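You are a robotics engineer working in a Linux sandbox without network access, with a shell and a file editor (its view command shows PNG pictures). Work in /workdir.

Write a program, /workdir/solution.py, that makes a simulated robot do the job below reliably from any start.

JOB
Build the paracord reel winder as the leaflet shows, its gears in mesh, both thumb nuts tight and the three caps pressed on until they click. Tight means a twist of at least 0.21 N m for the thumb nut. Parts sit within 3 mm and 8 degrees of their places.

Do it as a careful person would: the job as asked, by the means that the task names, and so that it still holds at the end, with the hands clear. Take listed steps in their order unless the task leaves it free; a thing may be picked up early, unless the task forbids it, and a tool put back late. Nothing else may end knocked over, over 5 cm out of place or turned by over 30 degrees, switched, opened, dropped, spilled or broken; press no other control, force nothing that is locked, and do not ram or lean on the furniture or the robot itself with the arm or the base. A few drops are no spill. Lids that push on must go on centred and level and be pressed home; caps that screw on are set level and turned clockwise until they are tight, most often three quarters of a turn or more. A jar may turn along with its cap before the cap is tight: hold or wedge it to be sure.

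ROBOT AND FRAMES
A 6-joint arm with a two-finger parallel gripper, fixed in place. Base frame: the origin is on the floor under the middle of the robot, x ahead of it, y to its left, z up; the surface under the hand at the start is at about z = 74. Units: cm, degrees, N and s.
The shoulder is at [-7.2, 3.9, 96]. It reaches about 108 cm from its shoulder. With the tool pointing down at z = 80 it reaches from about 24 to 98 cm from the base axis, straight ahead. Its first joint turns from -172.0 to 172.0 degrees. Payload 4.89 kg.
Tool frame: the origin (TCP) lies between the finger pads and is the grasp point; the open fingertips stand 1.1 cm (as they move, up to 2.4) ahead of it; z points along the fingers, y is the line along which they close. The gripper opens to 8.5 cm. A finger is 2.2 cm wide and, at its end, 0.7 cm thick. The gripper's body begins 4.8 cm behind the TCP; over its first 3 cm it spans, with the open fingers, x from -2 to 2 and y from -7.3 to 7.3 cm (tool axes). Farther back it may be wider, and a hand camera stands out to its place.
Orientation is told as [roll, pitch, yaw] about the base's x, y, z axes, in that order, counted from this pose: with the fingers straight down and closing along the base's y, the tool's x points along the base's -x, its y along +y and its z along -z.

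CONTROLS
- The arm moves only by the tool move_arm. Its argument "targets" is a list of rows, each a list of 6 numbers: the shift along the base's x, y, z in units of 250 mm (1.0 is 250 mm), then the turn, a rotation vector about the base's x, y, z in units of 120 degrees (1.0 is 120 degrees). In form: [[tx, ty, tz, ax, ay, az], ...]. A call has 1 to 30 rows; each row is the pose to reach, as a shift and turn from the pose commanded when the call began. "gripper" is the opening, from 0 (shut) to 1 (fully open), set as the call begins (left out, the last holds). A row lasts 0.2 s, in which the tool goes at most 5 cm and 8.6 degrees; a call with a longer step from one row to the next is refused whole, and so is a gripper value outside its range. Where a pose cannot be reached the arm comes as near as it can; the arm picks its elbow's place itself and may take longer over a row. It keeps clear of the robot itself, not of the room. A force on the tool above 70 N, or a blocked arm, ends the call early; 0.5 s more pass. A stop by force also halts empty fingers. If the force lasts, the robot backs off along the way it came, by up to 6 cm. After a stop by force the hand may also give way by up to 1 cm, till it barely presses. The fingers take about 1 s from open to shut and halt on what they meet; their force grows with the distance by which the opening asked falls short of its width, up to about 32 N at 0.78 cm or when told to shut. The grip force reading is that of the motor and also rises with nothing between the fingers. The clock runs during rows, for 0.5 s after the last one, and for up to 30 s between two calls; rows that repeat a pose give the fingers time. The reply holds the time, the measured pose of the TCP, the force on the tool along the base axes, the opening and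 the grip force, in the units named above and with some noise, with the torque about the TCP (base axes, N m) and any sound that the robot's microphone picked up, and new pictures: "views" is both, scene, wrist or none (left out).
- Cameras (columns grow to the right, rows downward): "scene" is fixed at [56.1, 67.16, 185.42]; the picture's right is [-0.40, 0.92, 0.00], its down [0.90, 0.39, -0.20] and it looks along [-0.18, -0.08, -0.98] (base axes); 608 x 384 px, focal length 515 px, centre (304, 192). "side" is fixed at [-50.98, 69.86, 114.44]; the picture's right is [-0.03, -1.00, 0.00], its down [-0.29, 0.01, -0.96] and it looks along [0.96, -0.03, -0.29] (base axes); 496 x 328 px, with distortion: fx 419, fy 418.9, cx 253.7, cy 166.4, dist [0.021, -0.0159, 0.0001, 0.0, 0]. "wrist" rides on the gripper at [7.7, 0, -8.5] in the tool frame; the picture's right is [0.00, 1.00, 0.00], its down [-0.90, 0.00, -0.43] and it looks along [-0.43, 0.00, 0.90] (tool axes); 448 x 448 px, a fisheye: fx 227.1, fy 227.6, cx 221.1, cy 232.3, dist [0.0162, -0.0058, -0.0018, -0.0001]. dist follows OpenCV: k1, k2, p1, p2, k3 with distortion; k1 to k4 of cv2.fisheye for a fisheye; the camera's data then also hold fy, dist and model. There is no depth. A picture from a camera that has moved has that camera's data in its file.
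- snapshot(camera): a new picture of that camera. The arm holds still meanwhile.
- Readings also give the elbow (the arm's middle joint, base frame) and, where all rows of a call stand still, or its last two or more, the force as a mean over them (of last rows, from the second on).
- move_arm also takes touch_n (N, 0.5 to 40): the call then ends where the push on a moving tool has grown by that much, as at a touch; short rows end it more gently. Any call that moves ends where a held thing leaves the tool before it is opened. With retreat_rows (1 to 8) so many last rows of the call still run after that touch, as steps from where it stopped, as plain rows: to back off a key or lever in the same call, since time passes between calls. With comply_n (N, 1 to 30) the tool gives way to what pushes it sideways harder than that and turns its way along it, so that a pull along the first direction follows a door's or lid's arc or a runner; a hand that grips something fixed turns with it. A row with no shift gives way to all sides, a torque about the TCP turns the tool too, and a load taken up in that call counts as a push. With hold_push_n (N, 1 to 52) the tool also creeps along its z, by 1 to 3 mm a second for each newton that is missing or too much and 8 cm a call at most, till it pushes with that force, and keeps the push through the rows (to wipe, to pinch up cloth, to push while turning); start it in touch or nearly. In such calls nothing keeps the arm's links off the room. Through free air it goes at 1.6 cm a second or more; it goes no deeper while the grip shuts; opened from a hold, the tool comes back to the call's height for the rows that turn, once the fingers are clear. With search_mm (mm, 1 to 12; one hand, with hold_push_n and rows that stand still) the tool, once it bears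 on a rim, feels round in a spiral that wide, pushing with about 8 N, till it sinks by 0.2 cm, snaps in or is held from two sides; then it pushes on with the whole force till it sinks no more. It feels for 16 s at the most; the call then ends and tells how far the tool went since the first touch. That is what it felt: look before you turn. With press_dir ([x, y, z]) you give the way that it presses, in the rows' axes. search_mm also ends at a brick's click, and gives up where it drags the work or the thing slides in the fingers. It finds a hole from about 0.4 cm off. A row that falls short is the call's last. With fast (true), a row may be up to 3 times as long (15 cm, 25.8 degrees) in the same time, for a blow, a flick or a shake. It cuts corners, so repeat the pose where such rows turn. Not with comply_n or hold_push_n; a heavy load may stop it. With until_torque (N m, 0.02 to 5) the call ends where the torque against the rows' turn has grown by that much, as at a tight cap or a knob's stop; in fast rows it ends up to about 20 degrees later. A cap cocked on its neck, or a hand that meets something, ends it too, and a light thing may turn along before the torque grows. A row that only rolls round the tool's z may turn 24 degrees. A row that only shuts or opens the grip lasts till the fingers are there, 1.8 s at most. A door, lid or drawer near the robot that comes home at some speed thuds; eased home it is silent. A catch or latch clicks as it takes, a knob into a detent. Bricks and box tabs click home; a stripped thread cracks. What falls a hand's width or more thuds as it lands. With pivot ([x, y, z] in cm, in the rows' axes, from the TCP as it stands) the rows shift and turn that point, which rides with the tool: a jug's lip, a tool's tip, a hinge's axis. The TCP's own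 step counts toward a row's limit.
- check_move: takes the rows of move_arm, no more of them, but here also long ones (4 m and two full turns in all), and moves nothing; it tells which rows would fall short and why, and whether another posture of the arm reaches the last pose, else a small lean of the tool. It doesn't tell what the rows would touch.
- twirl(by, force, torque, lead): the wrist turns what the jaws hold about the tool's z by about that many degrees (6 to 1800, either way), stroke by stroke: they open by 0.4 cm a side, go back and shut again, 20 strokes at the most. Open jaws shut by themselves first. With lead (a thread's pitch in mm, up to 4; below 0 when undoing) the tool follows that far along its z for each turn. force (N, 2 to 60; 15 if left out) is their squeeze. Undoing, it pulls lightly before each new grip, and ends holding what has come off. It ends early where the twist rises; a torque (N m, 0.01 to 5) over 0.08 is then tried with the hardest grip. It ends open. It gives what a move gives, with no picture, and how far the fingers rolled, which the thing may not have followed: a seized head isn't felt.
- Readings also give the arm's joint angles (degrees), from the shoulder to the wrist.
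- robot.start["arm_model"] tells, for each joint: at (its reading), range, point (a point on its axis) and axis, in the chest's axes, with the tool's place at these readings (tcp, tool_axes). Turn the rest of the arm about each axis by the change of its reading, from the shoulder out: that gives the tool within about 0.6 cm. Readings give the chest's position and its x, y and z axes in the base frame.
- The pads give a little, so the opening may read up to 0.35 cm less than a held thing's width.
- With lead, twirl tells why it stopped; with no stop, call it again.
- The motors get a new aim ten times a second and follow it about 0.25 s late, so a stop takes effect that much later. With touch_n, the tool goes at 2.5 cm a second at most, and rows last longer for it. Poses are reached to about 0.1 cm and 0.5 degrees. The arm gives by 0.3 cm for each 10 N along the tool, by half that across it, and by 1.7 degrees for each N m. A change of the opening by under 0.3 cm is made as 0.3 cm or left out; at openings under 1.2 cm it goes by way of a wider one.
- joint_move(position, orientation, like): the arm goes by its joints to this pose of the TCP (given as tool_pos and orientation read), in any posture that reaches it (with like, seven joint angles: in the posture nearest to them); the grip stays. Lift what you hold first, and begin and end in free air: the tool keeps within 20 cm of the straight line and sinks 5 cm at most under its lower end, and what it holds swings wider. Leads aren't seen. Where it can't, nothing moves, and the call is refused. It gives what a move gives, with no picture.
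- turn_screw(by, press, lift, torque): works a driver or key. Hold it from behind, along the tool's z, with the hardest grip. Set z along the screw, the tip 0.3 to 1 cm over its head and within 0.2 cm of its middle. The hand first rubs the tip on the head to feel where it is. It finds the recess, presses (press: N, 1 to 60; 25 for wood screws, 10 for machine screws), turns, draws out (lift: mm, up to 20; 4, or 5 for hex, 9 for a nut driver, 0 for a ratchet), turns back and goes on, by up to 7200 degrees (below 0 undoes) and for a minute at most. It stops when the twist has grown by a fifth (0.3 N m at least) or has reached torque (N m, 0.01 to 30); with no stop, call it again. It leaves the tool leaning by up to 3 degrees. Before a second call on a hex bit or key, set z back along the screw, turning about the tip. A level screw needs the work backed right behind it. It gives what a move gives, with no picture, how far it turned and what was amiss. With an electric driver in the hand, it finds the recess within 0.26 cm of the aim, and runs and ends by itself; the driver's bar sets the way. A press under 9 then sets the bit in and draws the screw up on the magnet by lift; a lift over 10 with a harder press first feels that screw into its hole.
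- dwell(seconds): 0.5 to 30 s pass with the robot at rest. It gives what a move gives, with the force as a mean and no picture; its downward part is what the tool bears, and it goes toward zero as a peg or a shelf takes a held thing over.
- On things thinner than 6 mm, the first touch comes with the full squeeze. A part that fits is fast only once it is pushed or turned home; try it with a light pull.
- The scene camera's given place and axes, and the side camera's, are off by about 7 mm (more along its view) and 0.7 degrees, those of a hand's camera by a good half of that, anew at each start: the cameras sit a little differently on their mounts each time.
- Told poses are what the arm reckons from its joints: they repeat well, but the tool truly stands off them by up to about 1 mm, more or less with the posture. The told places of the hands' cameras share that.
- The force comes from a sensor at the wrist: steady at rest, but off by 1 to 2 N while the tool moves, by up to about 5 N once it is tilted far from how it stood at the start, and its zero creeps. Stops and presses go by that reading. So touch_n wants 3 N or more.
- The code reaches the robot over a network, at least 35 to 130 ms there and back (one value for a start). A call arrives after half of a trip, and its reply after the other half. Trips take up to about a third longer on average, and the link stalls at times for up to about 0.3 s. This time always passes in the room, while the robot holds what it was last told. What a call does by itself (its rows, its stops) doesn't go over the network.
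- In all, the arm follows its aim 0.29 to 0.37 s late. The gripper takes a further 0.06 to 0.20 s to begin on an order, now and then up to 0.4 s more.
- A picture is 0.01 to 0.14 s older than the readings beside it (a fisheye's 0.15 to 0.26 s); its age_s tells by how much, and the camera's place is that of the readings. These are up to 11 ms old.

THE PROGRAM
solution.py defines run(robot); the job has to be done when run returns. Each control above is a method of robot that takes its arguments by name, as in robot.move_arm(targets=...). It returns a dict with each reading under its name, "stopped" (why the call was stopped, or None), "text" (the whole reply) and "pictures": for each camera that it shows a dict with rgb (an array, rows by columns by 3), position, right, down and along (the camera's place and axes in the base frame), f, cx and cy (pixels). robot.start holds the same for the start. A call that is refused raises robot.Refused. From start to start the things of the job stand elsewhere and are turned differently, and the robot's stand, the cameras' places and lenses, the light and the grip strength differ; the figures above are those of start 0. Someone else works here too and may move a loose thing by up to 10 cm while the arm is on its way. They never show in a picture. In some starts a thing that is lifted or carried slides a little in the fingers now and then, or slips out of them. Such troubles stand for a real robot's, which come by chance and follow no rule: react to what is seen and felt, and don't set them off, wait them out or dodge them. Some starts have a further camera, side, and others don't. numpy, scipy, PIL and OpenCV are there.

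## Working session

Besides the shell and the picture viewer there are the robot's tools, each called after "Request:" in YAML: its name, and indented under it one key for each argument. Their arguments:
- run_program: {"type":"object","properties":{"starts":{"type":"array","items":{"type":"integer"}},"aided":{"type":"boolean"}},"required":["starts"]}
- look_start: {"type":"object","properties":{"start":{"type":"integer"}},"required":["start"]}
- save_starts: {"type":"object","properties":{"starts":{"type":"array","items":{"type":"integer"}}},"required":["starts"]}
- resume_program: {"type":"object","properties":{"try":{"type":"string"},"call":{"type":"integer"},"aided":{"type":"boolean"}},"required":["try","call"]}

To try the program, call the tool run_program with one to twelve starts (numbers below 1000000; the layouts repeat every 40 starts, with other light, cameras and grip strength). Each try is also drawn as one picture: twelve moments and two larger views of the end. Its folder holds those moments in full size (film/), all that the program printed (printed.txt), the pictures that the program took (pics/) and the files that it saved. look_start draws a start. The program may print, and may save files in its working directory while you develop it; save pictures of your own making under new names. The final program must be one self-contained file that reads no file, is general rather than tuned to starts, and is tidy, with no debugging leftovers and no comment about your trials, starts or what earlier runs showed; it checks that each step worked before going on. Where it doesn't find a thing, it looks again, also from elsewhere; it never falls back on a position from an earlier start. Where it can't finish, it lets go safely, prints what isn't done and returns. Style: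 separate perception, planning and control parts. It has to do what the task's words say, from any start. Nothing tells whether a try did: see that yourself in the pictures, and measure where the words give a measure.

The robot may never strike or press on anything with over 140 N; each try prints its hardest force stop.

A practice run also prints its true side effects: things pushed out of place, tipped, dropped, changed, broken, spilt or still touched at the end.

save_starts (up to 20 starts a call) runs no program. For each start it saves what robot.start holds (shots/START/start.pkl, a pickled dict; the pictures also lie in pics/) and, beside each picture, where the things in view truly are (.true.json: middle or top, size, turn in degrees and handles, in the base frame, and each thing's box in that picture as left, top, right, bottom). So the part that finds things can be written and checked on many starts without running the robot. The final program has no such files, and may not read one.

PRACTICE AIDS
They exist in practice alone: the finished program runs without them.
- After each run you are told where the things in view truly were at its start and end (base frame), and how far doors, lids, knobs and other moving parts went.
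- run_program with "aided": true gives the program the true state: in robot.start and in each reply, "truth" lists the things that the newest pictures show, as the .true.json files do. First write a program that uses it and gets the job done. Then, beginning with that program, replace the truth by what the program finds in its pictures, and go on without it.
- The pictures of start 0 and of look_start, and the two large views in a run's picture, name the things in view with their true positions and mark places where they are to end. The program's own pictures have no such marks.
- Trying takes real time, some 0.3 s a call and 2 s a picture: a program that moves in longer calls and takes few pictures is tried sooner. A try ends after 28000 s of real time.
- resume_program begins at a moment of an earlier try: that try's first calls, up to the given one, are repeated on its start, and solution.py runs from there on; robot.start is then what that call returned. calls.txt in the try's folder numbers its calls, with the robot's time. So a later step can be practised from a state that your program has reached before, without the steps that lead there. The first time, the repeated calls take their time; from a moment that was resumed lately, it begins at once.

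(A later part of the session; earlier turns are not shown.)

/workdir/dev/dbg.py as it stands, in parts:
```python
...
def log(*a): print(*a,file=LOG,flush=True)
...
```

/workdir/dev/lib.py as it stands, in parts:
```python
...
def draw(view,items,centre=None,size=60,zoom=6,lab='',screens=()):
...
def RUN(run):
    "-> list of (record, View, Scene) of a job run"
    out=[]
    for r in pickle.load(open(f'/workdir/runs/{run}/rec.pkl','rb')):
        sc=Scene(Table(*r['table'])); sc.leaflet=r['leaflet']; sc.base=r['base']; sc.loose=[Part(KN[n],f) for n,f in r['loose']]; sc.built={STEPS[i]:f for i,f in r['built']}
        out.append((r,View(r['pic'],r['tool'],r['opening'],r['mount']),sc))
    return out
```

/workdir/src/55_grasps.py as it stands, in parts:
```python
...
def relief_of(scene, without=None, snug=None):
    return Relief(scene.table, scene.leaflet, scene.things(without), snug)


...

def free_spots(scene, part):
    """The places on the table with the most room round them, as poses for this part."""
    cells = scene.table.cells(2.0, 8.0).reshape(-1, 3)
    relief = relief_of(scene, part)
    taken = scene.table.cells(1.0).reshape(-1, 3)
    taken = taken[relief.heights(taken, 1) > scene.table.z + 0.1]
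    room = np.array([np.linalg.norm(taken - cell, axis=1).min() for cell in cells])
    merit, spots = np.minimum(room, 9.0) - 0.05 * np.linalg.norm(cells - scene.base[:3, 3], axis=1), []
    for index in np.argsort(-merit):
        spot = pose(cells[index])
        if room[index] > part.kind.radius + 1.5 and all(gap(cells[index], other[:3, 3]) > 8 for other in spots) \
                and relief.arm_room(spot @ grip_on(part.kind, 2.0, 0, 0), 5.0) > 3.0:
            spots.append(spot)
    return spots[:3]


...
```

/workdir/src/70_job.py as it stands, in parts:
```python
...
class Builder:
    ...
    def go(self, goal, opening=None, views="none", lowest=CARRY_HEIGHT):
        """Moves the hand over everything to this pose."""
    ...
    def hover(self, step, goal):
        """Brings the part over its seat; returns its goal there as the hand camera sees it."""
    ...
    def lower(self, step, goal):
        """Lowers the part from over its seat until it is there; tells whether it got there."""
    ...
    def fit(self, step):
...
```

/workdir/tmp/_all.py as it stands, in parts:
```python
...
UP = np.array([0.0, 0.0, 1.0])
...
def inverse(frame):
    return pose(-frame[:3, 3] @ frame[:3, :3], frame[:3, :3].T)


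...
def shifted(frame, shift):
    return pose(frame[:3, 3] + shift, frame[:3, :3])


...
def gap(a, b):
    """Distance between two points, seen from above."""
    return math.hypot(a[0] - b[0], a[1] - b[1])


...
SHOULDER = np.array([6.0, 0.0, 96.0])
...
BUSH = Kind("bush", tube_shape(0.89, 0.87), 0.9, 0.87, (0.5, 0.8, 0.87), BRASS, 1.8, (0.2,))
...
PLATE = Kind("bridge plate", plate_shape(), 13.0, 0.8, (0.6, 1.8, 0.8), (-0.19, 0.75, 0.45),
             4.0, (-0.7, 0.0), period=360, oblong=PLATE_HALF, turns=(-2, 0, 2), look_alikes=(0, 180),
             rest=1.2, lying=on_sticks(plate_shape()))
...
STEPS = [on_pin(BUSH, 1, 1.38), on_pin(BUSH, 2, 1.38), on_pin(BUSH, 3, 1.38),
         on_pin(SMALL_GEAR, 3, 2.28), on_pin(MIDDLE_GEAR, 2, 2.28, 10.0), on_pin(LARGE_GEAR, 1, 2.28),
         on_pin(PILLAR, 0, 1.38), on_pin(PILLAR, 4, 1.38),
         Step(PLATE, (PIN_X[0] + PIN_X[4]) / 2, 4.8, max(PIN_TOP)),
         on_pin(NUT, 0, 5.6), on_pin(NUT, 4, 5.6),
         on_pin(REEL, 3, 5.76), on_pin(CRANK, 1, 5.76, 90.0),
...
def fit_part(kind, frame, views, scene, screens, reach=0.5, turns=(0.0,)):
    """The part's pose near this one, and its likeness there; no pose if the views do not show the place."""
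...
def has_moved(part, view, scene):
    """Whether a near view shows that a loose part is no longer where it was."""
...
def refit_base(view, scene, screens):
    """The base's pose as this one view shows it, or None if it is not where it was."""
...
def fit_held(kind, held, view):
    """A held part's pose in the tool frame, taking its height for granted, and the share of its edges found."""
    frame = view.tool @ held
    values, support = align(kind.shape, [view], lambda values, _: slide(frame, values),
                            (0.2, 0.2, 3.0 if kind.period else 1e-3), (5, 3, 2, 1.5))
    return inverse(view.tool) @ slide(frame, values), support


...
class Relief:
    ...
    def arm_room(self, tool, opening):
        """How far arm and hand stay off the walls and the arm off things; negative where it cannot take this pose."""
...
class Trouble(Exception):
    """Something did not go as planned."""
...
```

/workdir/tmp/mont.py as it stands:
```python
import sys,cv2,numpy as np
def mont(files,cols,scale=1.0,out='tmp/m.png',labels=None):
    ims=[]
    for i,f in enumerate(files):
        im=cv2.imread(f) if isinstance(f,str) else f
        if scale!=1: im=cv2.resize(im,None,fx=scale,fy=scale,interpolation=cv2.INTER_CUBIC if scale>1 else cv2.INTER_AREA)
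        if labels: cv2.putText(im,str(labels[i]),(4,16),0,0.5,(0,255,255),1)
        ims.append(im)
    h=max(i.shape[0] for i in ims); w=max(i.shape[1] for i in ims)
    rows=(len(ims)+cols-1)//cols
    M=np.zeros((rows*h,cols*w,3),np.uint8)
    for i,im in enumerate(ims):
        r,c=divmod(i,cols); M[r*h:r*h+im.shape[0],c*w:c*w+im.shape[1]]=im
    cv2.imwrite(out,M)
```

```bash
cd /workdir && cat src/60_control.py src/70_job.py dev/dbg.py dev/lib.py build.sh
```

```text
# ----------------------------------------------------------------------------------------------
# Control: moving the arm
# ----------------------------------------------------------------------------------------------


class Trouble(Exception):
    """Something did not go as planned."""


def steps_between(start, goal, stride, swing=8.0):
    """Poses from start (left out) to goal, at most `stride` cm and `swing` degrees apart."""
    shift, turn = goal[:3, 3] - start[:3, 3], rotation_vector(goal[:3, :3] @ start[:3, :3].T)
    count = max(1, math.ceil(np.linalg.norm(shift) / stride), math.ceil(np.linalg.norm(turn) / swing))
    return [turned(shifted(start, shift * share), turn * share) for share in np.arange(1, count + 1) / count]


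class Arm:
    """The robot's arm, moved by poses of the tool, with its latest readings."""

    def __init__(self, robot):
        self.robot = robot
        self.mount = np.zeros(6)
        self.heard = ""
        self.free_push = 0.0
        self._read(robot.start)
        self.aim = self.tool

    def _read(self, reply):
        self.reply = reply
        self.tool = pose(reply["tool_pos"], Rotation.from_euler("xyz", reply["orientation"], degrees=True).as_matrix() @ TOOL_DOWN)
        self.opening = min(max(reply["grip_width"], 0.0), FULL_OPENING)
        self.push = reply.get("mean force", reply["force"])[2] - self.free_push
        self.twist = reply["wrist_torque"][2]
        self.stopped = reply["stopped"]
        self.heard += f" {reply.get('heard', '')}"

    def _call(self, poses, **options):
        """One call through these poses.  Rows count from the aim, which the readings keep in check."""
        rows = [np.r_[(tool[:3, 3] - self.aim[:3, 3]) / 25.0, rotation_vector(tool[:3, :3] @ self.aim[:3, :3].T) / 120.0].tolist()
                for tool in poses]
        self._read(self.robot.move_arm(targets=rows, **options))
        shift = self.tool[:3, 3] - poses[-1][:3, 3]
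        turn = rotation_vector(self.tool[:3, :3] @ poses[-1][:3, :3].T)
        yielded = self.stopped or "hold_push_n" in options or "comply_n" in options
        if yielded or np.linalg.norm(shift[:2]) > 0.3 or np.linalg.norm(turn) > 1.5:
            self.aim = shifted(self.tool, -0.03 * max(0.0, self.push - 2.0) * UP)
        elif abs(self.push) < 2.5:
            self.aim = turned(shifted(poses[-1], 0.3 * shift), 0.3 * turn)
        else:
            self.aim = poses[-1]

    def follow(self, route, stride=4.5, settle=1, views="none", **options):
        """Goes through these poses; tells whether it got to the end without a stop."""
        poses = [self.aim]
        for tool in route:
            if not np.allclose(tool, poses[-1], atol=0.01):
                poses += steps_between(poses[-1], tool, stride)
        poses = poses[1:] + poses[-1:] * max(settle, len(poses) == 1)
        while poses:
            count = 1
            while count < min(len(poses), 30) and np.trace(poses[count][:3, :3] @ self.aim[:3, :3].T) > -0.9:
                count += 1
            batch, poses = poses[:count], poses[count:]
            self._call(batch, views="none" if poses else views, **options)
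            if self.stopped:
                return False
        return True

    def tare(self):
        """Takes the present force reading as that of a hand in free air."""
        self.free_push += self.push
        self.push = 0.0

    def rise(self, height, stride=1.0, **options):
        return self.follow([shifted(self.aim, height * UP)], stride, **options)

    def sink(self, depth, force, stride=0.2, **options):
        """Goes slowly down; tells whether it got there without a push of this force."""
        return self.follow([shifted(self.aim, -depth * UP)], stride, 2, touch_n=force, **options)

    def bear_down(self, force, poses, **options):
        """Pushes straight down with this force through these poses."""
        self._call(poses, hold_push_n=max(1.0, force + self.free_push), press_dir=[0, 0, -1], views="none", **options)

    def give_way(self):
        """Pushes down and lets a chamfer lead the held part in."""
        self.bear_down(8.0, [self.aim] * 8, comply_n=1.5)

    def feel_round(self):
        """Feels in a spiral for the hole."""
        self.bear_down(8.0, [self.aim] * 10, search_mm=3.0)

    def wiggle(self, about, angle):
        """Turns to and fro about the upright through a point, with a light push."""
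        shares = np.sin(np.linspace(0.0, 2 * math.pi, 29))
        self.bear_down(5.0, [turned(self.aim, (0, 0, angle * share), about) for share in shares])

    def twirl(self, angle, torque, lead):
        """Screws down what lies between the fingers; tells whether the twist rose."""
        self._read(self.robot.twirl(by=angle, force=15, torque=torque, lead=lead))
        self.aim = self.tool
        return "twist" in (self.stopped or "")

    def tighten(self, angle):
        """Turns clockwise with the fingers shut; returns the highest twist that was held."""
        self.grip(0.0)
        before, twists = self.twist, []
        for _ in range(round(angle / 3)):
            self._call([turned(self.aim, (0, 0, -3))] * 3, views="none")
            twists.append(self.twist - before)
        return max(map(min, twists, twists[1:]))

    def grip(self, opening, views="none"):
        self._call([self.aim] * 2, gripper=min(1.0, opening / FULL_OPENING), views=views)

    def view(self):
        """The hand camera's picture from the latest call, or a new one."""
        if "wrist" not in self.reply["pictures"]:
            self._call([self.aim], views="wrist")
        return View(self.reply["pictures"]["wrist"], self.tool, self.opening, self.mount)

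    def scene_view(self):
        return View(self.robot.snapshot(camera="scene")["pictures"]["scene"])
# ----------------------------------------------------------------------------------------------
# The job
# ----------------------------------------------------------------------------------------------

SURVEY_SPOTS = ((33, -16), (33, 10), (11, -3), (11, -18), (-11, -18), (-11, -3), (-33, 10), (-33, -16))
BASE_LOOKS = ((-7, 0, 20), (0, 45, 0), (7, 90, 25), (7, 180, 20), (0, 135, 0), (-7, 90, -5))    # x, yaw, lean
CARRY_HEIGHT, SEARCH_HEIGHT = 5.5, 10.5
TIGHT, THREAD_PITCH, NUT_START = 0.21, 0.125, 6.36


class Builder:
    """Takes the leaflet's steps one by one."""

    def __init__(self, robot):
        self.arm = Arm(robot)
        self.scene = None
        self.part = None     # the part in the hand
        self.held = None     # its pose in the tool frame

    # Getting about

    def go(self, goal, opening=None, views="none", lowest=CARRY_HEIGHT):
        """Moves the hand over everything to this pose."""
        arm, options, load = self.arm, {}, None
        if self.part:
            load = carry(self.held, np.vstack([self.part.kind.shape.edges[::3, :3], *self.part.kind.shape.solids()]))
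        route = plan_route(relief_of(self.scene), arm.aim, goal, max(arm.opening, opening or 0.0), load, lowest)
        if route is None:
            raise Trouble("no way for the arm")
        if opening is not None:
            arm.follow(route[:2])
            route, options = route[2:], {"gripper": min(1.0, opening / FULL_OPENING)}
        if not arm.follow(route, settle=2, views=views, **options):
            raise Trouble(f"the arm was stopped: {arm.stopped}")
        arm.tare()

    def look_at(self, target, distance, lowest=14.0, **wishes):
        """A view of this point from above, or none if the arm cannot get there."""
        screens = self.scene.screens()[:1] if self.scene.leaflet is not None else ()
        look = plan_look(relief_of(self.scene), self.arm.aim, target, distance, lowest, screens, **wishes)
        if look is None:
            return []
        self.go(look, None if self.part else FULL_OPENING, "wrist", SEARCH_HEIGHT)
        return [self.arm.view()]

    # Finding things

    def survey(self):
        view = View(self.arm.reply["pictures"]["scene"])
        scene = self.scene = Scene(find_table([view], view.on_level(view.centre, TABLE_HEIGHT)))
        views = [view for x in (-12, 12) for view in self.look_at(carry(scene.table.frame, (x, 0, 0)), 48, 35, lean=20)]
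        scene.leaflet = refine_leaflet(find_leaflet(views, scene.table), views)
        views += self.look_over_table()
        views += self.locate_base(views)
        for view in views:
            view.remount(self.arm.mount)
        scene.table = refine_table(scene.table, views)
        scene.leaflet = refine_leaflet(scene.leaflet, views)
        find_parts([step.kind for step in STEPS], views[2:], scene, scene.table.frame[:3, 3], np.linalg.norm(scene.table.half))

    def look_over_table(self):
        return [view for x, y in SURVEY_SPOTS for view in self.look_at(carry(self.scene.table.frame, (x, y, 0)), 27)]

    def locate_base(self, views):
        scene = self.scene
        scene.base = find_base(views, scene)
        along = yaw_of(scene.table.frame) + wrap(yaw_of(scene.base) - yaw_of(scene.table.frame), 180)
        views = [view for x, yaw, lean in BASE_LOOKS
                 for view in self.look_at(carry(scene.base, (x, 0, BASE_TOP)), 22, 15, yaw=along + yaw, lean=lean)]
        self.arm.mount, scene.base, support = calibrate(views, scene.base)
        return views

    def search(self, kind, near, views=()):
        """Looks for one more part of this kind, round this point first."""
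        scene, views, known = self.scene, list(views), len(self.scene.loose)
        for aside in (None, (0, 0, 0), (6, -4, 0), (-6, -4, 0)):
            if aside:
                views += self.look_at(near + scene.table.frame[:3, :3] @ aside, 26)
            find_parts([kind], views, scene, near, 15.0 + kind.radius)
            if len(scene.loose) > known:
                return
        find_parts([kind], self.look_over_table(), scene, scene.table.frame[:3, 3], np.linalg.norm(scene.table.half))
        if len(scene.loose) == known:
            raise Trouble(f"a {kind.name} is not to be found")

    def review(self, view):
        """Finds again whatever has been moved; tells whether all that the view shows was in its place."""
        moved = [part for part in self.scene.loose if has_moved(part, view, self.scene)]
        for part in moved:
            self.scene.loose.remove(part)
            self.search(part.kind, part.position, [view])
        return not moved

    # Taking a part

    def choose(self, step):
        """The part for this step, the way to move it, and whether that way leads to its seat."""
        parts = [part for part in self.scene.loose if part.kind is step.kind]
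        if not parts:
            self.search(step.kind, self.scene.base[:3, 3])
            return self.choose(step)
        for direct in (True, False):
            plans = [(plan_fitting(self.scene, part, step) if direct else plan_staging(self.scene, part), part) for part in parts]
            plans = [(plan, part) for plan, part in plans if plan]
            if plans:
                return *min(plans, key=lambda option: option[0].cost), direct
        raise Trouble(f"the hand cannot get at the {step.kind.name}")

    def aim_at(self, part, plan):
        """Looks at the part from over its grasp; tells whether the plan still holds."""
        self.go(shifted(plan.grasp, HEADROOM * UP), plan.opening, "wrist")
        view = self.arm.view()
        if not self.review(view):
            return False
        frame, score = fit_part(part.kind, part.frame, [view], self.scene, self.scene.screens(part), 0.3)
        if frame is None:
            return True
        plan.grasp, before, part.frame = frame @ inverse(part.frame) @ plan.grasp, part.position, frame
        return gap(before, part.position) < 0.4

    def take(self, part, plan):
        arm = self.arm
        arm.follow([shifted(plan.grasp, (HEADROOM - 1.0) * UP)])
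        if not arm.follow([plan.grasp], 0.5, 2, touch_n=10):
            arm.rise(HEADROOM)
            raise Trouble(f"the fingers met something beside the {part.kind.name}")
        arm.grip(0.0, "wrist")
        if not -0.45 < arm.opening - part.kind.width < 0.3:
            arm.grip(plan.opening)
            arm.rise(HEADROOM)
            raise Trouble(f"the fingers did not close on the {part.kind.name}")
        self.scene.loose.remove(part)
        self.part, (self.held, _) = part, fit_held(part.kind, inverse(arm.tool) @ part.frame, arm.view())
        if part.kind is PLATE:
            self.scene.rests.append((on_sticks(Shape()), part.frame))
        arm.rise(2.0, 0.7)

    # Setting it in its place

    def foot(self):
        """Where the held part's foot is."""
        return (self.arm.tool @ self.held)[:3, 3]

    def let_go(self, opening, views="none"):
        if self.arm.push > 3.0:
            self.arm.rise(0.03 * self.arm.push)
        self.arm.grip(opening)
        self.part = None
        self.arm.rise(HEADROOM, 1.5, settle=2, views=views)

    def hover(self, step, goal):
        """Brings the part over its seat; returns its goal there as the hand camera sees it."""
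        scene, on_base = self.scene, inverse(self.scene.base) @ goal
        self.go(shifted(goal, (step.entry + 1.5 - on_base[2, 3]) * UP) @ inverse(self.held), views="wrist")
        view = self.arm.view()
        self.held, _ = fit_held(step.kind, self.held, view)
        screens = scene.screens()
        base = refit_base(view, scene, screens[:1] + screens[2:] + [(step.kind.shape, view.tool @ self.held)])
        if base is None:
            raise Trouble("the base is not where it was")
        scene.base = shifted(base, (scene.table.z - base[2, 3]) * UP)
        return base @ on_base

    def lower(self, step, goal):
        """Lowers the part from over its seat until it is there; tells whether it got there."""
        arm, kind = self.arm, step.kind
        height = (inverse(self.scene.base) @ goal)[2, 3]
        end = goal[2, 3] + {NUT: NUT_START - step.z, CAP: 0.3}.get(kind, 0.0)
        arm.follow([shifted(goal, (step.entry + 0.3 - height) * UP) @ inverse(self.held)], 0.6, 2)
        for remedy in ("give way", "feel round", "give way", "feel round", None):
            arm.sink(self.foot()[2] - end + 0.15, 10.0)
            left = self.foot()[2] - end
            if left < 0.2:
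                return True
            if remedy and kind.period and self.foot()[2] < self.scene.table.z + step.entry - 0.6:
                arm.wiggle(self.foot(), 1.5 if kind is PLATE else 12.0)
            elif remedy == "give way":
                arm.give_way()
            elif remedy:
                arm.feel_round()
        return False

    def press(self, point, force):
        """Presses on a point with the shut fingertips; returns how far above it they stopped."""
        tool = plan_press(self.scene, point)
        if tool is None:
            raise Trouble("no room to press")
        self.go(shifted(tool, 1.6 * UP), 0.0)
        self.arm.sink(1.6 + 0.03 * force + 0.3, force, 0.15)
        proud = self.arm.tool[2, 3] - tool[2, 3]
        self.arm.rise(2.0)
        return proud

    def seat_plate(self):
        for _ in range(2):
            if max(self.press(carry(self.scene.base, (x, 0, 5.6)), 15.0) for x in (-10.3, 6.4)) < 0.2:
                return
        raise Trouble("the bridge plate does not lie flat")

    def screw_down(self, step):
        arm, grip = self.arm, plan_twirl(self.scene, step)
        if grip is None:
            raise Trouble("no room to turn the thumb nut")
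        tool, opening = self.scene.base @ step.seat @ grip, NUT.width + 0.9
        left = NUT_START - step.z
        self.go(shifted(tool, left * UP), opening)
        for _ in range(8):
            risen = arm.twirl(720, 0.3, 10 * THREAD_PITCH * (left > 0.1))
            left = max(0.0, arm.tool[2, 3] - tool[2, 3])
            arm.follow([shifted(tool, left * UP)])
            if risen:
                arm.follow([turned(arm.aim, (0, 0, 45))])
                twist = arm.tighten(36)
                arm.grip(opening)
                if twist > TIGHT + 0.02:
                    arm.rise(HEADROOM, 1.5)
                    return
                arm.follow([shifted(tool, left * UP)])
        arm.rise(HEADROOM, 1.5)
        raise Trouble("the thumb nut does not get tight")

    def fit(self, step):
        arm, scene = self.arm, self.scene
        while True:
            plan, part, direct = self.choose(step)
            if not self.aim_at(part, plan):
                continue
            self.take(part, plan)
            if direct:
                break
            self.go(shifted(plan.goal, 1.0 * UP) @ inverse(self.held))
            arm.sink(1.2, 6.0)
            part.frame = shifted(arm.tool @ self.held, (scene.table.z - self.foot()[2]) * UP)
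            scene.loose.append(part)
            self.let_go(plan.release)
        arm.heard = ""
        if not self.lower(step, self.hover(step, plan.goal)):
            raise Trouble(f"the {step.kind.name} does not go into its place")
        if step.kind is CAP and "snap" not in arm.heard:
            arm.sink(0.8, 16.0, 0.1)
        self.let_go(plan.release, "wrist")
        scene.built[step] = step.seat
        if step.kind is PLATE:
            self.seat_plate()
        if step.kind is NUT:
            self.screw_down(step)
        if step.kind is CAP and "snap" not in arm.heard:
            self.press(carry(scene.base @ step.seat, CAP.height * UP), 32.0)


def run(robot):
    builder = Builder(robot)
    builder.survey()
    for step in STEPS:
        builder.fit(step)
import pickle, time, traceback
np.set_printoptions(precision=2,suppress=True,linewidth=200)
LOG=open('log.txt','w'); REC=[]; STATE={}
def log(*a): print(*a,file=LOG,flush=True)
def short(r):
    if isinstance(r,np.ndarray) and r.shape==(4,4): return '%s/%.1f'%(r[:3,3],yaw_of(r))
    if isinstance(r,float): return '%.2f'%r
    if isinstance(r,(tuple,list)): return '('+','.join(short(x) for x in r[:4])+')'
    if isinstance(r,Part): return r.kind.name+short(r.frame)
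    if isinstance(r,Kind): return r.name
    if isinstance(r,Step): return '%s@%.1f'%(r.kind.name,r.x)
    if isinstance(r,Transfer): return 'T[c%.1f lean%.0f yaw%.0f o%.1f]'%(r.cost,lean_of(r.grasp),yaw_of(r.grasp),r.opening)
    if isinstance(r,(View,Scene,Shape)): return '_'
    return str(r)
def spy(owner,name,args=True):
    f=owner[name] if isinstance(owner,dict) else getattr(owner,name)
    def g(*a,**k):
        b=STATE.get('b'); shown=a if isinstance(owner,dict) else a[1:]
        try: r=f(*a,**k)
        except Trouble as e: log('  !',name,e); raise
        A=b.arm; extra=''
        if not isinstance(owner,dict):
            extra='t%.0f #%d F%.1f w%.2f %s'%(A.reply['time_s'],STATE.get('n',0),A.push,A.opening,(A.stopped or '')[:70])
            if b.part: extra+=' foot%s'%carry(inverse(b.scene.base),b.foot())
        log('  ',name,short(shown) if args else '','->',short(r),extra); return r
    if isinstance(owner,dict): owner[name]=g
    else: setattr(owner,name,g)
for n in ('sink','give_way','feel_round','wiggle','twirl','tighten'): spy(Arm,n)
for n in [n for n,f in vars(Builder).items() if callable(f) and n[0]!='_' and n not in('go','look_at','foot','look_over_table','review','locate_base')]: spy(Builder,n,n in('fit','search'))
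for n in ('fit_held','refit_base'): spy(globals(),n,False)
_init=Builder.__init__
def init(s,r): STATE['b']=s; _init(s,r)
Builder.__init__=init
_view=Arm.view
def view(s):
    v=_view(s); b=STATE['b']; sc=b.scene
    REC.append(dict(pic=dict(s.reply['pictures']['wrist']),tool=s.tool,opening=s.opening,mount=s.mount,truth=s.reply.get('truth'),caller=traceback.extract_stack()[-2].name,n=STATE.get('n',0),
        held=b.held,part=b.part and b.part.kind.name,table=(sc.table.frame,sc.table.half),leaflet=sc.leaflet,base=sc.base,loose=[(p.kind.name,p.frame) for p in sc.loose],built=[(STEPS.index(k),f) for k,f in sc.built.items()]))
    return v
Arm.view=view
class Count:
    def __init__(s,r): s.r=r; s.start=r.start; s.Refused=r.Refused
    def __getattr__(s,n):
        def f(**k):
            STATE['n']=STATE.get('n',0)+1; r=getattr(s.r,n)(**k)
            if r.get('heard'): log('   heard',r['heard'],'#%d'%STATE['n'])
            if r.get('stopped') and not ('touch' in r['stopped'] or 'twist' in r['stopped']): log('   STOP',r['stopped'],'#%d'%STATE['n'])
            if r.get('stops so far')!=STATE.get('stops') and 'tool_pos' in r: STATE['stops']=r.get('stops so far'); log('   STOPS',STATE['stops'],r.get('hardest press of base, trunk or arm so far'))
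            return r
        return f
_run=run
def run(robot):
    t0=time.time()
    try: _run(Count(robot))
    except Exception: log(traceback.format_exc()); print(traceback.format_exc()[-600:])
    b=STATE['b']; print('built',len(b.scene.built) if b.scene else None,'sim %.0f real %.0f calls %d'%(b.arm.reply['time_s'],time.time()-t0,STATE['n']))
    pickle.dump(REC,open('rec.pkl','wb'))
import glob,json,pickle,sys,os
sys.path.insert(0,'/workdir/tmp')
from mont import mont
_src=''.join(open(f).read()+'\n\n' for f in sorted(glob.glob('/workdir/src/*.py')))
open('/workdir/tmp/_all.py','w').write(_src)
exec(compile(_src,'/workdir/tmp/_all.py','exec'))
np.set_printoptions(precision=3,suppress=True,linewidth=160)
CAM_IN_TOOL=pose([7.687,0,-8.4],np.array([[0,1,0],[-0.9028,0,-0.4301],[-0.4301,0,0.9028]]).T)
def V(png,mount=np.zeros(6),opening=8.5):
    p=json.load(open(png[:-4]+'.json')); p['rgb']=cv2.imread(png)[...,::-1]
    v=View(p,None,opening,mount)
    if 'wrist' in png: v.tool=v.told@inverse(CAM_IN_TOOL)
    return v
def draw(view,items,centre=None,size=60,zoom=6,lab='',screens=()):
    c=view.project(np.array(centre,float)) if centre is not None else view.centre
    x0,y0=c[0]-size,c[1]-size
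    M=np.array([[zoom,0,-x0*zoom],[0,zoom,-y0*zoom]])
    im=cv2.warpAffine(np.ascontiguousarray(view.rgb[...,::-1]),M,(int(2*size*zoom),)*2,flags=cv2.INTER_CUBIC)
    im=(255*(im/255.)**0.7).astype(np.uint8)
    for shape,fr in items:
        e=edges_in_view(shape,fr,view,screens)
        if len(e)==0: continue
        for p in view.project(carry(fr,e[:,:3])):
            cv2.circle(im,(int((p[0]-x0)*zoom*4),int((p[1]-y0)*zoom*4)),4,(0,255,0),-1,cv2.LINE_AA,2)
    cv2.putText(im,lab,(4,14),0,0.45,(0,255,255))
    return im
def REC(run):
    "-> scene view, truth dict list, [(tag, View)]"
    sc,tr,rec=pickle.load(open(f'/workdir/runs/{run}/rec.pkl','rb'))
    T={}
    for l in [tr]+[r[4] or [] for r in rec]:
        for t in l: T[(t['name'],tuple(t['centre']))]=t
    return View(sc),list(T.values()),[(r[0],View(r[1],r[2],r[3])) for r in rec]
def SITE(run):
    "calibrated survey: table, leaflet, base, views, truth"
    sc,T,vs=REC(run); W=[v for _,v in vs]; f=f'/workdir/runs/{run}/site.pkl'
    if not os.path.exists(f):
        table=find_table([sc],sc.on_level(sc.centre,74)); L=find_leaflet(W[:2],table); scr=[(leaflet_shape(),leaflet_sheet(L))]
        m,B,_=calibrate(W[10:],find_base(W[:10],table,scr))
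        for v in W: v.remount(m)
        table=refine_table(table,W[:10]); pickle.dump((table.frame,table.half,L,B,m),open(f,'wb'))
    fr,h,L,B,m=pickle.load(open(f,'rb'))
    for v in W: v.remount(m)
    return Table(fr,h),L,B,W,T
NAMES={'shaft bush':BUSH,'large gear':LARGE_GEAR,'middle gear':MIDDLE_GEAR,'small gear':SMALL_GEAR,'pillar':PILLAR,'bridge plate':PLATE,'crank':CRANK,'winder reel':REEL,'cord guide':GUIDE,'shaft cap':CAP,'thumb nut':NUT,'winder base':BASE}
def true_part(t):
    k=NAMES[t['name']]; fr=upright(*t['centre'][:2],74+k.rest,t['yaw'])
    return Part(k,fr@upright(1.53,0,0) if k is CRANK else fr)
KN={k.name:k for k in SEARCH_ORDER}
def RUN(run):
    "-> list of (record, View, Scene) of a job run"
    out=[]
    for r in pickle.load(open(f'/workdir/runs/{run}/rec.pkl','rb')):
        sc=Scene(Table(*r['table'])); sc.leaflet=r['leaflet']; sc.base=r['base']; sc.loose=[Part(KN[n],f) for n,f in r['loose']]; sc.built={STEPS[i]:f for i,f in r['built']}
        out.append((r,View(r['pic'],r['tool'],r['opening'],r['mount']),sc))
    return out
#!/bin/bash
# build.sh [extra files]: concatenates the sources (and a dev file) into solution.py
cd /workdir; python3 - "$@" <<'PY'
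import sys,glob
fs=sorted(glob.glob('src/*.py'))+sys.argv[1:]
open('solution.py','w').write('\n\n\n'.join(open(f).read().strip('\n') for f in fs)+'\n')
PY
python3 -c "import ast;ast.parse(open('/workdir/solution.py').read())"
```

```bash
cd /workdir && python3 - <<'E'
import re
s=open('src/70_job.py').read()
old=s[s.index('    def hover(self, step, goal):'):s.index('    def lower(self, step, goal):')]
new='''    def hover(self, step, goal):
        """Brings the part over its seat; returns its goal there as the hand camera sees it."""
        scene, on_base = self.scene, inverse(self.scene.base) @ goal
        over = shifted(goal, (step.entry + 1.5 - on_base[2, 3]) * UP)
        for tool in plan_sightings(scene, over @ inverse(self.held), self.arm.opening, step.kind is PLATE):
            self.go(tool, views="wrist")
            view = self.arm.view()
            self.held, _ = fit_held(step.kind, self.held, view)
            screens = scene.screens()
            base = refit_base(view, scene, screens[:1] + screens[2:] + [(step.kind.shape, view.tool @ self.held)])
            if base is not None:
                scene.base = shifted(base, (scene.table.z - base[2, 3]) * UP)
                self.go(shifted(base @ on_base, (step.entry + 1.5 - on_base[2, 3]) * UP) @ inverse(self.held))
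                return base @ on_base
        raise Trouble("the base is not where it was")

'''
s=s.replace(old,new)
open('src/70_job.py','w').write(s)
s=open('src/55_grasps.py').read()
s=s.replace('''def free_spots(scene, part):''','''def plan_sightings(scene, tool, opening, wide):
    """Poses at and beside this one from which to look at the base, past a held part that may be wide."""
    relief = relief_of(scene)
    beside = [shifted(tool, side * scene.base[:3, 1] + UP) for side in (-7.0, 7.0)]
    beside = sorted((look for look in beside if relief.arm_room(look, opening) > 1.0), key=lambda look: gap(look[:3, 3], SHOULDER))
    return beside if wide else [tool] + beside


def free_spots(scene, part):''')
open('src/55_grasps.py','w').write(s)
E
./build.sh dev/dbg.py; ls runs | tail -3; tail -12 runs/016_start2/log.txt | cut -c1-200
```

```text
015_start3
015_start30
016_start2
    try: r=f(*a,**k)
           ~^^^^^^^^
  File "solution.py", line 1629, in fit
    if not self.lower(step, self.hover(step, plan.goal)):
                            ~~~~~~~~~~^^^^^^^^^^^^^^^^^
  File "solution.py", line 1668, in g
    try: r=f(*a,**k)
           ~^^^^^^^^
  File "solution.py", line 1552, in hover
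    raise Trouble("the base is not where it was")
<run_path>.Trouble: the base is not where it was
```

Request:
run_program:
  starts: [2]
  aided: true

```text
start 2: the program ran to its end; ended at 179 s after 69 calls; force stops 0; side effects: none; picture: runs/017_start2/film.png
truly, at the start (base frame, cm): winder base middle [42.8, 56.9, 79.4], turned -48.0 degrees; shaft bush middle [11.3, 84.3, 74.4], turned -86.0 degrees; large gear middle [9.6, 74.1, 76.3], turned 115.0 degrees; shaft bush middle [24.5, 77.5, 74.4], turned 33.0 degrees; middle gear middle [27.7, 90.4, 75.2], turned 116.0 degrees; shaft bush middle [51.7, 61.9, 74.4], turned -64.0 degrees; small gear middle [17.1, 79.8, 76.3], turned -168.0 degrees; pillar middle [18.3, 69.0, 75.7], turned 85.0 degrees; pillar middle [30.3, 78.9, 75.7], turned 8.0 degrees; bridge plate middle [25.8, 47.7, 75.6], turned -44.0 degrees; crank middle [56.6, 39.3, 76.0], turned 102.0 degrees; winder reel middle [82.9, 50.7, 76.0], turned -7.0 degrees; cord guide middle [69.7, 50.1, 78.9], turned -60.0 degrees; shaft cap middle [54.8, 21.7, 74.7], turned 35.0 degrees; shaft cap middle [36.1, 49.2, 74.7], turned -124.0 degrees; shaft cap middle [39.8, 37.6, 74.7], turned 134.0 degrees
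truly, at the end (base frame, cm): winder base middle [42.8, 56.9, 79.4], turned -48.0 degrees; shaft bush middle [41.8, 58.1, 75.8], turned -84.0 degrees; large gear middle [9.6, 74.1, 76.3], turned 115.0 degrees; shaft bush middle [38.0, 62.4, 75.8], turned 35.0 degrees; middle gear middle [27.7, 90.4, 75.2], turned 116.0 degrees; shaft bush middle [43.5, 67.4, 74.4], turned -76.0 degrees; small gear middle [17.1, 79.8, 76.3], turned -168.0 degrees; pillar middle [18.3, 69.0, 75.7], turned 85.0 degrees; pillar middle [30.3, 78.9, 75.7], turned 8.0 degrees; bridge plate middle [25.8, 47.7, 75.6], turned -44.0 degrees; crank middle [56.6, 39.3, 76.0], turned 102.0 degrees; winder reel middle [82.9, 50.7, 76.0], turned -7.0 degrees; cord guide middle [69.7, 50.1, 78.9], turned -60.0 degrees; shaft cap middle [54.8, 21.7, 74.7], turned 35.0 degrees; shaft cap middle [36.1, 49.2, 74.7], turned -124.0 degrees; shaft cap middle [39.8, 37.6, 74.7], turned 134.0 degrees
ile "solution.py", line 1714, in run
    try: _run(Count(robot))
         ~~~~^^^^^^^^^^^^^^
  File "solution.py", line 1658, in run
    builder.fit(step)
    ~~~~~~~~~~~^^^^^^
  File "solution.py", line 1679, in g
    try: r=f(*a,**k)
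           ~^^^^^^^^
  File "solution.py", line 1631, in fit
    self.take(part, plan)
    ~~~~~~~~~^^^^^^^^^^^^
  File "solution.py", line 1679, in g
    try: r=f(*a,**k)
           ~^^^^^^^^
  File "solution.py", line 1531, in take
    raise Trouble(f"the fingers did not close on the {part.kind.name}")
<run_path>.Trouble: the fingers did not close on the bush

built 2 sim 179 real 107 calls 69
```

```bash
cd /workdir && cut -c1-190 runs/017_start2/log.txt | head -50; grep -n "truly\|bush" runs/016_start2/printed.txt | head
```

```text
   survey  -> None t82 #34 F0.0 w8.50 
   choose  -> (T[c0.7 lean0 yaw-0 o3.8],bush[24.56 77.42 74.03]/-0.0,True) t82 #34 F0.0 w8.50 
   aim_at  -> True t99 #36 F0.0 w3.84 
   fit_held  -> ([-0.06 -0.08  2.65]/-0.1,0.82) 
   take  -> None t107 #40 F-1.0 w1.77  foot[-27.48  -0.06   2.06]
   fit_held  -> ([-0.04 -0.09  2.65]/-0.1,0.78) 
   refit_base  -> [42.91 56.83 73.97]/-48.5 
   hover  -> [38.03 62.35 75.35]/1.5 t112 #42 F0.0 w1.77  foot[-7.38  0.01  9.72]
   sink (7.31,10.00) -> True t123 #45 F5.8 w1.77  foot[-7.35 -0.04  1.43]
   lower  -> True t123 #45 F5.8 w1.77  foot[-7.35 -0.04  1.43]
   let_go  -> None t128 #48 F-0.3 w2.81 
   fit (bush@-7.4) -> None t128 #48 F-0.3 w2.81 
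   choose  -> (T[c0.7 lean0 yaw90 o3.8],bush[11.27 84.26 74.03]/-0.0,True) t128 #48 F-0.3 w2.81 
   aim_at  -> True t134 #50 F0.0 w3.81 
   fit_held  -> ([-0.12 -0.    2.64]/90.0,0.82) 
   take  -> None t142 #54 F-1.1 w1.80  foot[-41.48  -5.51   2.01]
   fit_held  -> ([-0.13 -0.    2.64]/90.0,0.57) 
   refit_base  -> [42.86 56.91 73.96]/-48.5 
   hover  -> [41.81 58.1  75.34]/1.5 t150 #56 F0.0 w1.80  foot[-1.64 -0.02  8.33]
   sink (6.01,10.00) -> True t159 #59 F5.8 w1.80  foot[-1.6  -0.04  1.4 ]
   lower  -> True t159 #59 F5.8 w1.80  foot[-1.6  -0.04  1.4 ]
   let_go  -> None t164 #62 F-0.6 w2.81 
   fit (bush@-1.6) -> None t164 #62 F-0.6 w2.81 
   choose  -> (T[c4.8 lean0 yaw20 o3.8],bush[51.71 61.87 74.03]/-0.0,True) t164 #62 F-0.6 w2.81 
   aim_at  -> True t168 #64 F0.0 w3.81 
  ! take the fingers did not close on the bush
  ! fit the fingers did not close on the bush
Traceback (most recent call last):
  File "solution.py", line 1714, in run
    try: _run(Count(robot))
         ~~~~^^^^^^^^^^^^^^
  File "solution.py", line 1658, in run
    builder.fit(step)
    ~~~~~~~~~~~^^^^^^
  File "solution.py", line 1679, in g
    try: r=f(*a,**k)
           ~^^^^^^^^
  File "solution.py", line 1631, in fit
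    self.take(part, plan)
    ~~~~~~~~~^^^^^^^^^^^^
  File "solution.py", line 1679, in g
    try: r=f(*a,**k)
           ~^^^^^^^^
  File "solution.py", line 1531, in take
    raise Trouble(f"the fingers did not close on the {part.kind.name}")
<run_path>.Trouble: the fingers did not close on the bush
```

```bash
cd /workdir && cat > tmp/t2.py <<'E'
exec(open('/workdir/dev/lib.py').read())
R=RUN('017_start2')
print([(r['caller'],r['n']) for r,_,_ in R][-4:])
r,v,sc=R[-1]
p=[p for p in sc.loose if p.kind is BUSH][0]
print(p.position, has_moved(p,v,sc), fit_part(p.kind,p.frame,[v],sc,sc.screens(p),0.3))
print([(t['name'],t['centre']) for t in r['truth'] if 'bush' in t['name']])
a=draw(v,[(p.kind.shape,p.frame)],None,224,1.5); b=draw(v,[(p.kind.shape,p.frame)],p.position,56,6)
cv2.imwrite('tmp/o.png',np.hstack([a,b]))
E
python3 tmp/t2.py; sed -n 62,70p runs/017_start2/calls.txt | cut -c1-200
```

```text
[('aim_at', 50), ('take', 53), ('hover', 55), ('aim_at', 64)]
[51.714 61.867 74.03 ] False (array([[ 1.   ,  0.   ,  0.   , 51.703],
       [-0.   ,  1.   ,  0.   , 61.916],
       [ 0.   ,  0.   ,  1.   , 74.03 ],
       [ 0.   ,  0.   ,  0.   ,  1.   ]]), np.float64(0.7163790384283836))
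[('shaft bush', [41.8, 58.1, 75.8]), ('shaft bush', [38.0, 62.4, 75.8]), ('shaft bush', [51.7, 61.9, 74.4])]
62 163.5 s move_arm
63 165.2 s move_arm
64 168.5 s move_arm
65 169.6 s move_arm
66 173.1 s move_arm
67 174.8 s move_arm
68 176.4 s move_arm
69 178.7 s move_arm
```

View /workdir/tmp/o.png

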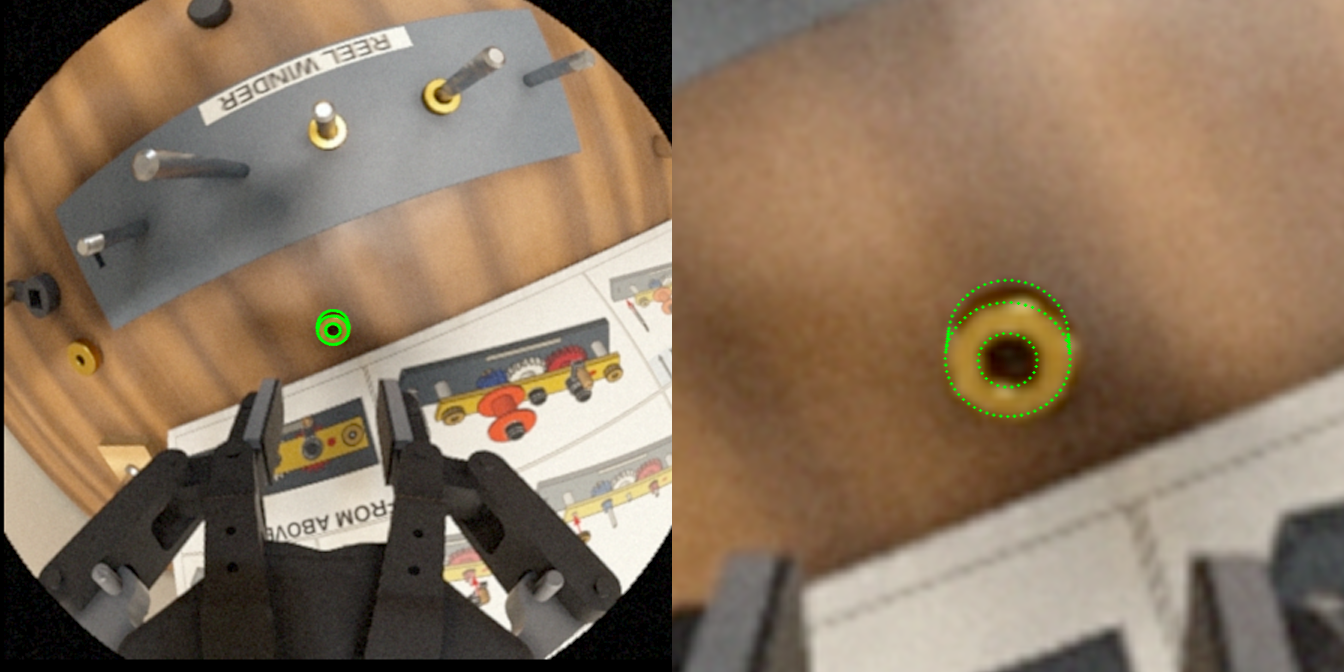

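```bash
cd /workdir && python3 - <<'E'
s=open('src/70_job.py').read()
s=s.replace('''    for step in STEPS:
        builder.fit(step)
''','''    for step in STEPS:
        for attempt in range(4):
            try:
                builder.fit(step)
                break
            except Trouble:
                if builder.part or step in builder.scene.built or attempt == 3:
                    raise
''')
open('src/70_job.py','w').write(s)
s=open('dev/dbg.py').read()
s=s.replace("print(traceback.format_exc()[-600:])","print(traceback.format_exc().splitlines()[-1][:200])")
open('dev/dbg.py','w').write(s)
E
./build.sh dev/dbg.py
cat > dev/lg.sh <<'E'
#!/bin/bash
# lg.sh RUN [from-pattern]: short log
f=$(ls -d /workdir/runs/$1*|head -1)/log.txt
grep -v "^   \(choose\|let_go\|lower\|hover\|aim_at\|refit_base\) \|^    \|^  File\|^Traceback" $f | cut -c1-${W:-150} | sed -n "/${2:-.}/,\$p"
E
chmod +x dev/lg.sh
```

```text
(no output)
```

Request:
run_program:
  starts: [2]
  aided: true

```text
start 2: the program ran to its end; ended at 892 s after 211 calls; force stops 0; side effects: none; picture: runs/018_start2/film.png
truly, at the start (base frame, cm): winder base middle [42.8, 56.9, 79.4], turned -48.0 degrees; shaft bush middle [11.3, 84.3, 74.4], turned -86.0 degrees; large gear middle [9.6, 74.1, 76.3], turned 115.0 degrees; shaft bush middle [24.5, 77.5, 74.4], turned 33.0 degrees; middle gear middle [27.7, 90.4, 75.2], turned 116.0 degrees; shaft bush middle [51.7, 61.9, 74.4], turned -64.0 degrees; small gear middle [17.1, 79.8, 76.3], turned -168.0 degrees; pillar middle [18.3, 69.0, 75.7], turned 85.0 degrees; pillar middle [30.3, 78.9, 75.7], turned 8.0 degrees; bridge plate middle [25.8, 47.7, 75.6], turned -44.0 degrees; crank middle [56.6, 39.3, 76.0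], turned 102.0 degrees; winder reel middle [82.9, 50.7, 76.0], turned -7.0 degrees; cord guide middle [69.7, 50.1, 78.9], turned -60.0 degrees; shaft cap middle [54.8, 21.7, 74.7], turned 35.0 degrees; shaft cap middle [36.1, 49.2, 74.7], turned -124.0 degrees; shaft cap middle [39.8, 37.6, 74.7], turned 134.0 degrees
truly, at the end (base frame, cm): winder base middle [42.8, 56.9, 79.4], turned -48.0 degrees; shaft bush middle [41.8, 58.1, 75.8], turned -84.0 degrees; large gear middle [38.0, 62.4, 78.6], turned 132.0 degrees; shaft bush middle [38.0, 62.4, 75.8], turned 34.0 degrees; middle gear middle [41.8, 58.0, 77.5], turned 121.0 degrees; shaft bush middle [44.8, 54.7, 75.8], turned -56.0 degrees; small gear middle [44.8, 54.7, 78.6], turned -139.0 degrees; pillar middle [34.2, 66.6, 77.1], turned 87.0 degrees; pillar middle [49.1, 49.8, 77.1], turned 10.0 degrees; bridge plate middle [41.7, 58.2, 79.2], turned -48.0 degrees; crank middle [56.6, 39.3, 76.0], turned 102.0 degrees; winder reel middle [82.9, 50.7, 76.0], turned -7.0 degrees; cord guide middle [69.7, 50.1, 78.9], turned -60.0 degrees; shaft cap middle [54.8, 21.7, 74.7], turned 35.0 degrees; shaft cap middle [36.1, 49.2, 74.7], turned -124.0 degrees; shaft cap middle [39.8, 37.6, 74.7], turned 134.0 degrees
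Refused: row 1 steps farther than a row can; nothing moved
built 10 sim 892 real 634 calls 211
```

```bash
cd /workdir && W=200 dev/lg.sh 018 'pillar@9'; tail -22 runs/018_start2/log.txt | cut -c1-150
```

```text
   fit (pillar@9.4) -> None t362 #144 F0.1 w2.81 
   fit_held  -> ([-0.01 -0.05  1.58]/-0.1,0.92) 
   take  -> None t374 #150 F-1.1 w4.00  foot[ -4.33 -18.88   3.18]
   fit_held  -> ([ 0.03 -0.01  1.58]/-0.0,0.83) 
   sink (6.44,10.00) -> True t389 #155 F2.1 w4.00  foot[-1.78  0.06  4.78]
   STOP stopped in row 18: the force on the tool changed by as much as was asked; the commanded pose now lies on the row's line, as far along as the tool got #160
   sink (2.35,15.00,0.15) -> False t401 #160 F15.0 w0.00 stopped in row 18: the force on the tool changed by as much as was ask
   press  -> -0.03 t402 #161 F-0.7 w0.00 
   sink (2.35,15.00,0.15) -> True t412 #164 F11.7 w0.00 
   press  -> -0.03 t413 #165 F0.2 w0.00 
   seat_plate  -> None t413 #165 F0.2 w0.00 
   fit (bridge plate@-1.8) -> None t413 #165 F0.2 w0.00 
   fit_held  -> ([-0.09 -0.08  2.64]/-0.1,0.71) 
   take  -> None t427 #171 F-0.3 w2.72  foot[ 21.1  -11.81   2.02]
   fit_held  -> ([-0.03  0.    2.64]/-0.1,0.63) 
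   STOP stopped in row 7: the force on the tool changed by as much as was asked; the commanded pose now lies on the row's line, as far along as the tool got #175
   sink (0.97,10.00) -> False t437 #175 F3.5 w2.75 stopped in row 7: the force on the tool changed by as much as was aske foot[-13.    -0.01   6.3 ]
   twirl (720,0.30,1.25) -> False t497 #181 F0.4 w4.17 
   twirl (720,0.30,1.25) -> False t549 #183 F-0.1 w4.17 
   twirl (720,0.30,1.25) -> False t601 #185 F0.4 w4.17 
   STOP it turns too hard, or the strokes slip, at about 0.27 N m #187
   twirl (720,0.30,1.25) -> False t667 #187 F0.3 w4.20 it turns too hard, or the strokes slip, at about 0.27 N m
   twirl (720,0.30,1.25) -> True t726 #189 F0.3 w4.20 the twist at the wrist rose to the torque asked for
   tighten (36) -> 0.12 t748 #204 F0.1 w2.75 
   twirl (720,0.30,0.00) -> False t808 #207 F-0.3 w4.20 
   twirl (720,0.30,0.00) -> False t888 #209 F0.5 w4.17 
Refused: row 1 steps farther than a row can; nothing moved

  File "solution.py", line 1685, in g
    try: r=f(*a,**k)
           ~^^^^^^^^
  File "solution.py", line 1613, in screw_down
    arm.follow([shifted(tool, left * UP)])
    ~~~~~~~~~~^^^^^^^^^^^^^^^^^^^^^^^^^^^^
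  File "solution.py", line 1339, in follow
    self._call(batch, views="none" if poses else views, **options)
    ~~~~~~~~~~^^^^^^^^^^^^^^^^^^^^^^^^^^^^^^^^^^^^^^^^^^^^^^^^^^^^
  File "solution.py", line 1316, in _call
    self._read(self.robot.move_arm(targets=rows, **options))
               ~~~~~~~~~~~~~~~~~~~^^^^^^^^^^^^^^^^^^^^^^^^^
  File "solution.py", line 1711, in f
    STATE['n']=STATE.get('n',0)+1; r=getattr(s.r,n)(**k)
                                     ~~~~~~~~~~~~~~^^^^^
           ~~~~~~~~~~~~^^
Refused: row 1 steps farther than a row can; nothing moved
```

```bash
cd /workdir && ls runs/018_start2 runs/018_start2/film | head -40; tail -5 runs/018_start2/calls.txt; cat dev/ex9.py | head -40; ls runs
```

```text
runs/018_start2:
calls.txt
film
film.png
log.txt
pics
printed.txt
rec.pkl
solution.py

runs/018_start2/film:
00_0s.png
01_26s.png
02_58s.png
03_90s.png
04_122s.png
05_152s.png
06_208s.png
07_269s.png
08_335s.png
09_424s.png
10_667s.png
11_892s.png
206 750.2 s move_arm
207 808.3 s twirl
208 809.3 s move_arm
209 888.4 s twirl
210 891.9 s move_arm
def run(robot):
    a=A(robot); h=2.68
    P=carry(BASE,[PX[0],0,0]); 
    a.exact(TT(P[0],P[1],a.tool[2,3],45))
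    for k in range(2):
        a.take(robot.twirl(by=1800,force=15,torque=0.3,lead=1.25)); a.show('twirl %.2f'%(a.tool[2,3]-74-h)); print(a.last['text'].split('time_s')[0],a.last['text'].split('chest axes')[1][60:])
        a.by([0,0,0],views='wrist'); print([ (t['name'],t['centre'],t['yaw'],t.get('tilt')) for t in a.last['truth'] if t['name'] in('thumb nut','winder base')])
        if a.last['stopped'] or k==0: break
    a.exact(TT(P[0],P[1],a.tool[2,3],45)); a.by([0,0,0],gripper=0); a.show('shut')
    for k in range(12):
        a.by([0,0,0],[0,0,-2],hold=2); a.show('turn')
        if abs(a.last['wrist_torque'][2])>0.45: break
    a.by([0,0,0],gripper=.5)
    a.by([0,0,10],views='wrist'); print([ (t['name'],t['centre'],t['yaw'],t.get('tilt')) for t in a.last['truth'] if t['name'] in('thumb nut','winder base')])
003_start6
004_start0
005_start0
006_start0
007_start0
008_start0
009_start0
010_start0
011_start0
012_start0
013_start0
014_start0
015_start12
015_start19
015_start2
015_start24
015_start3
015_start30
016_start2
017_start2
018_start2
```

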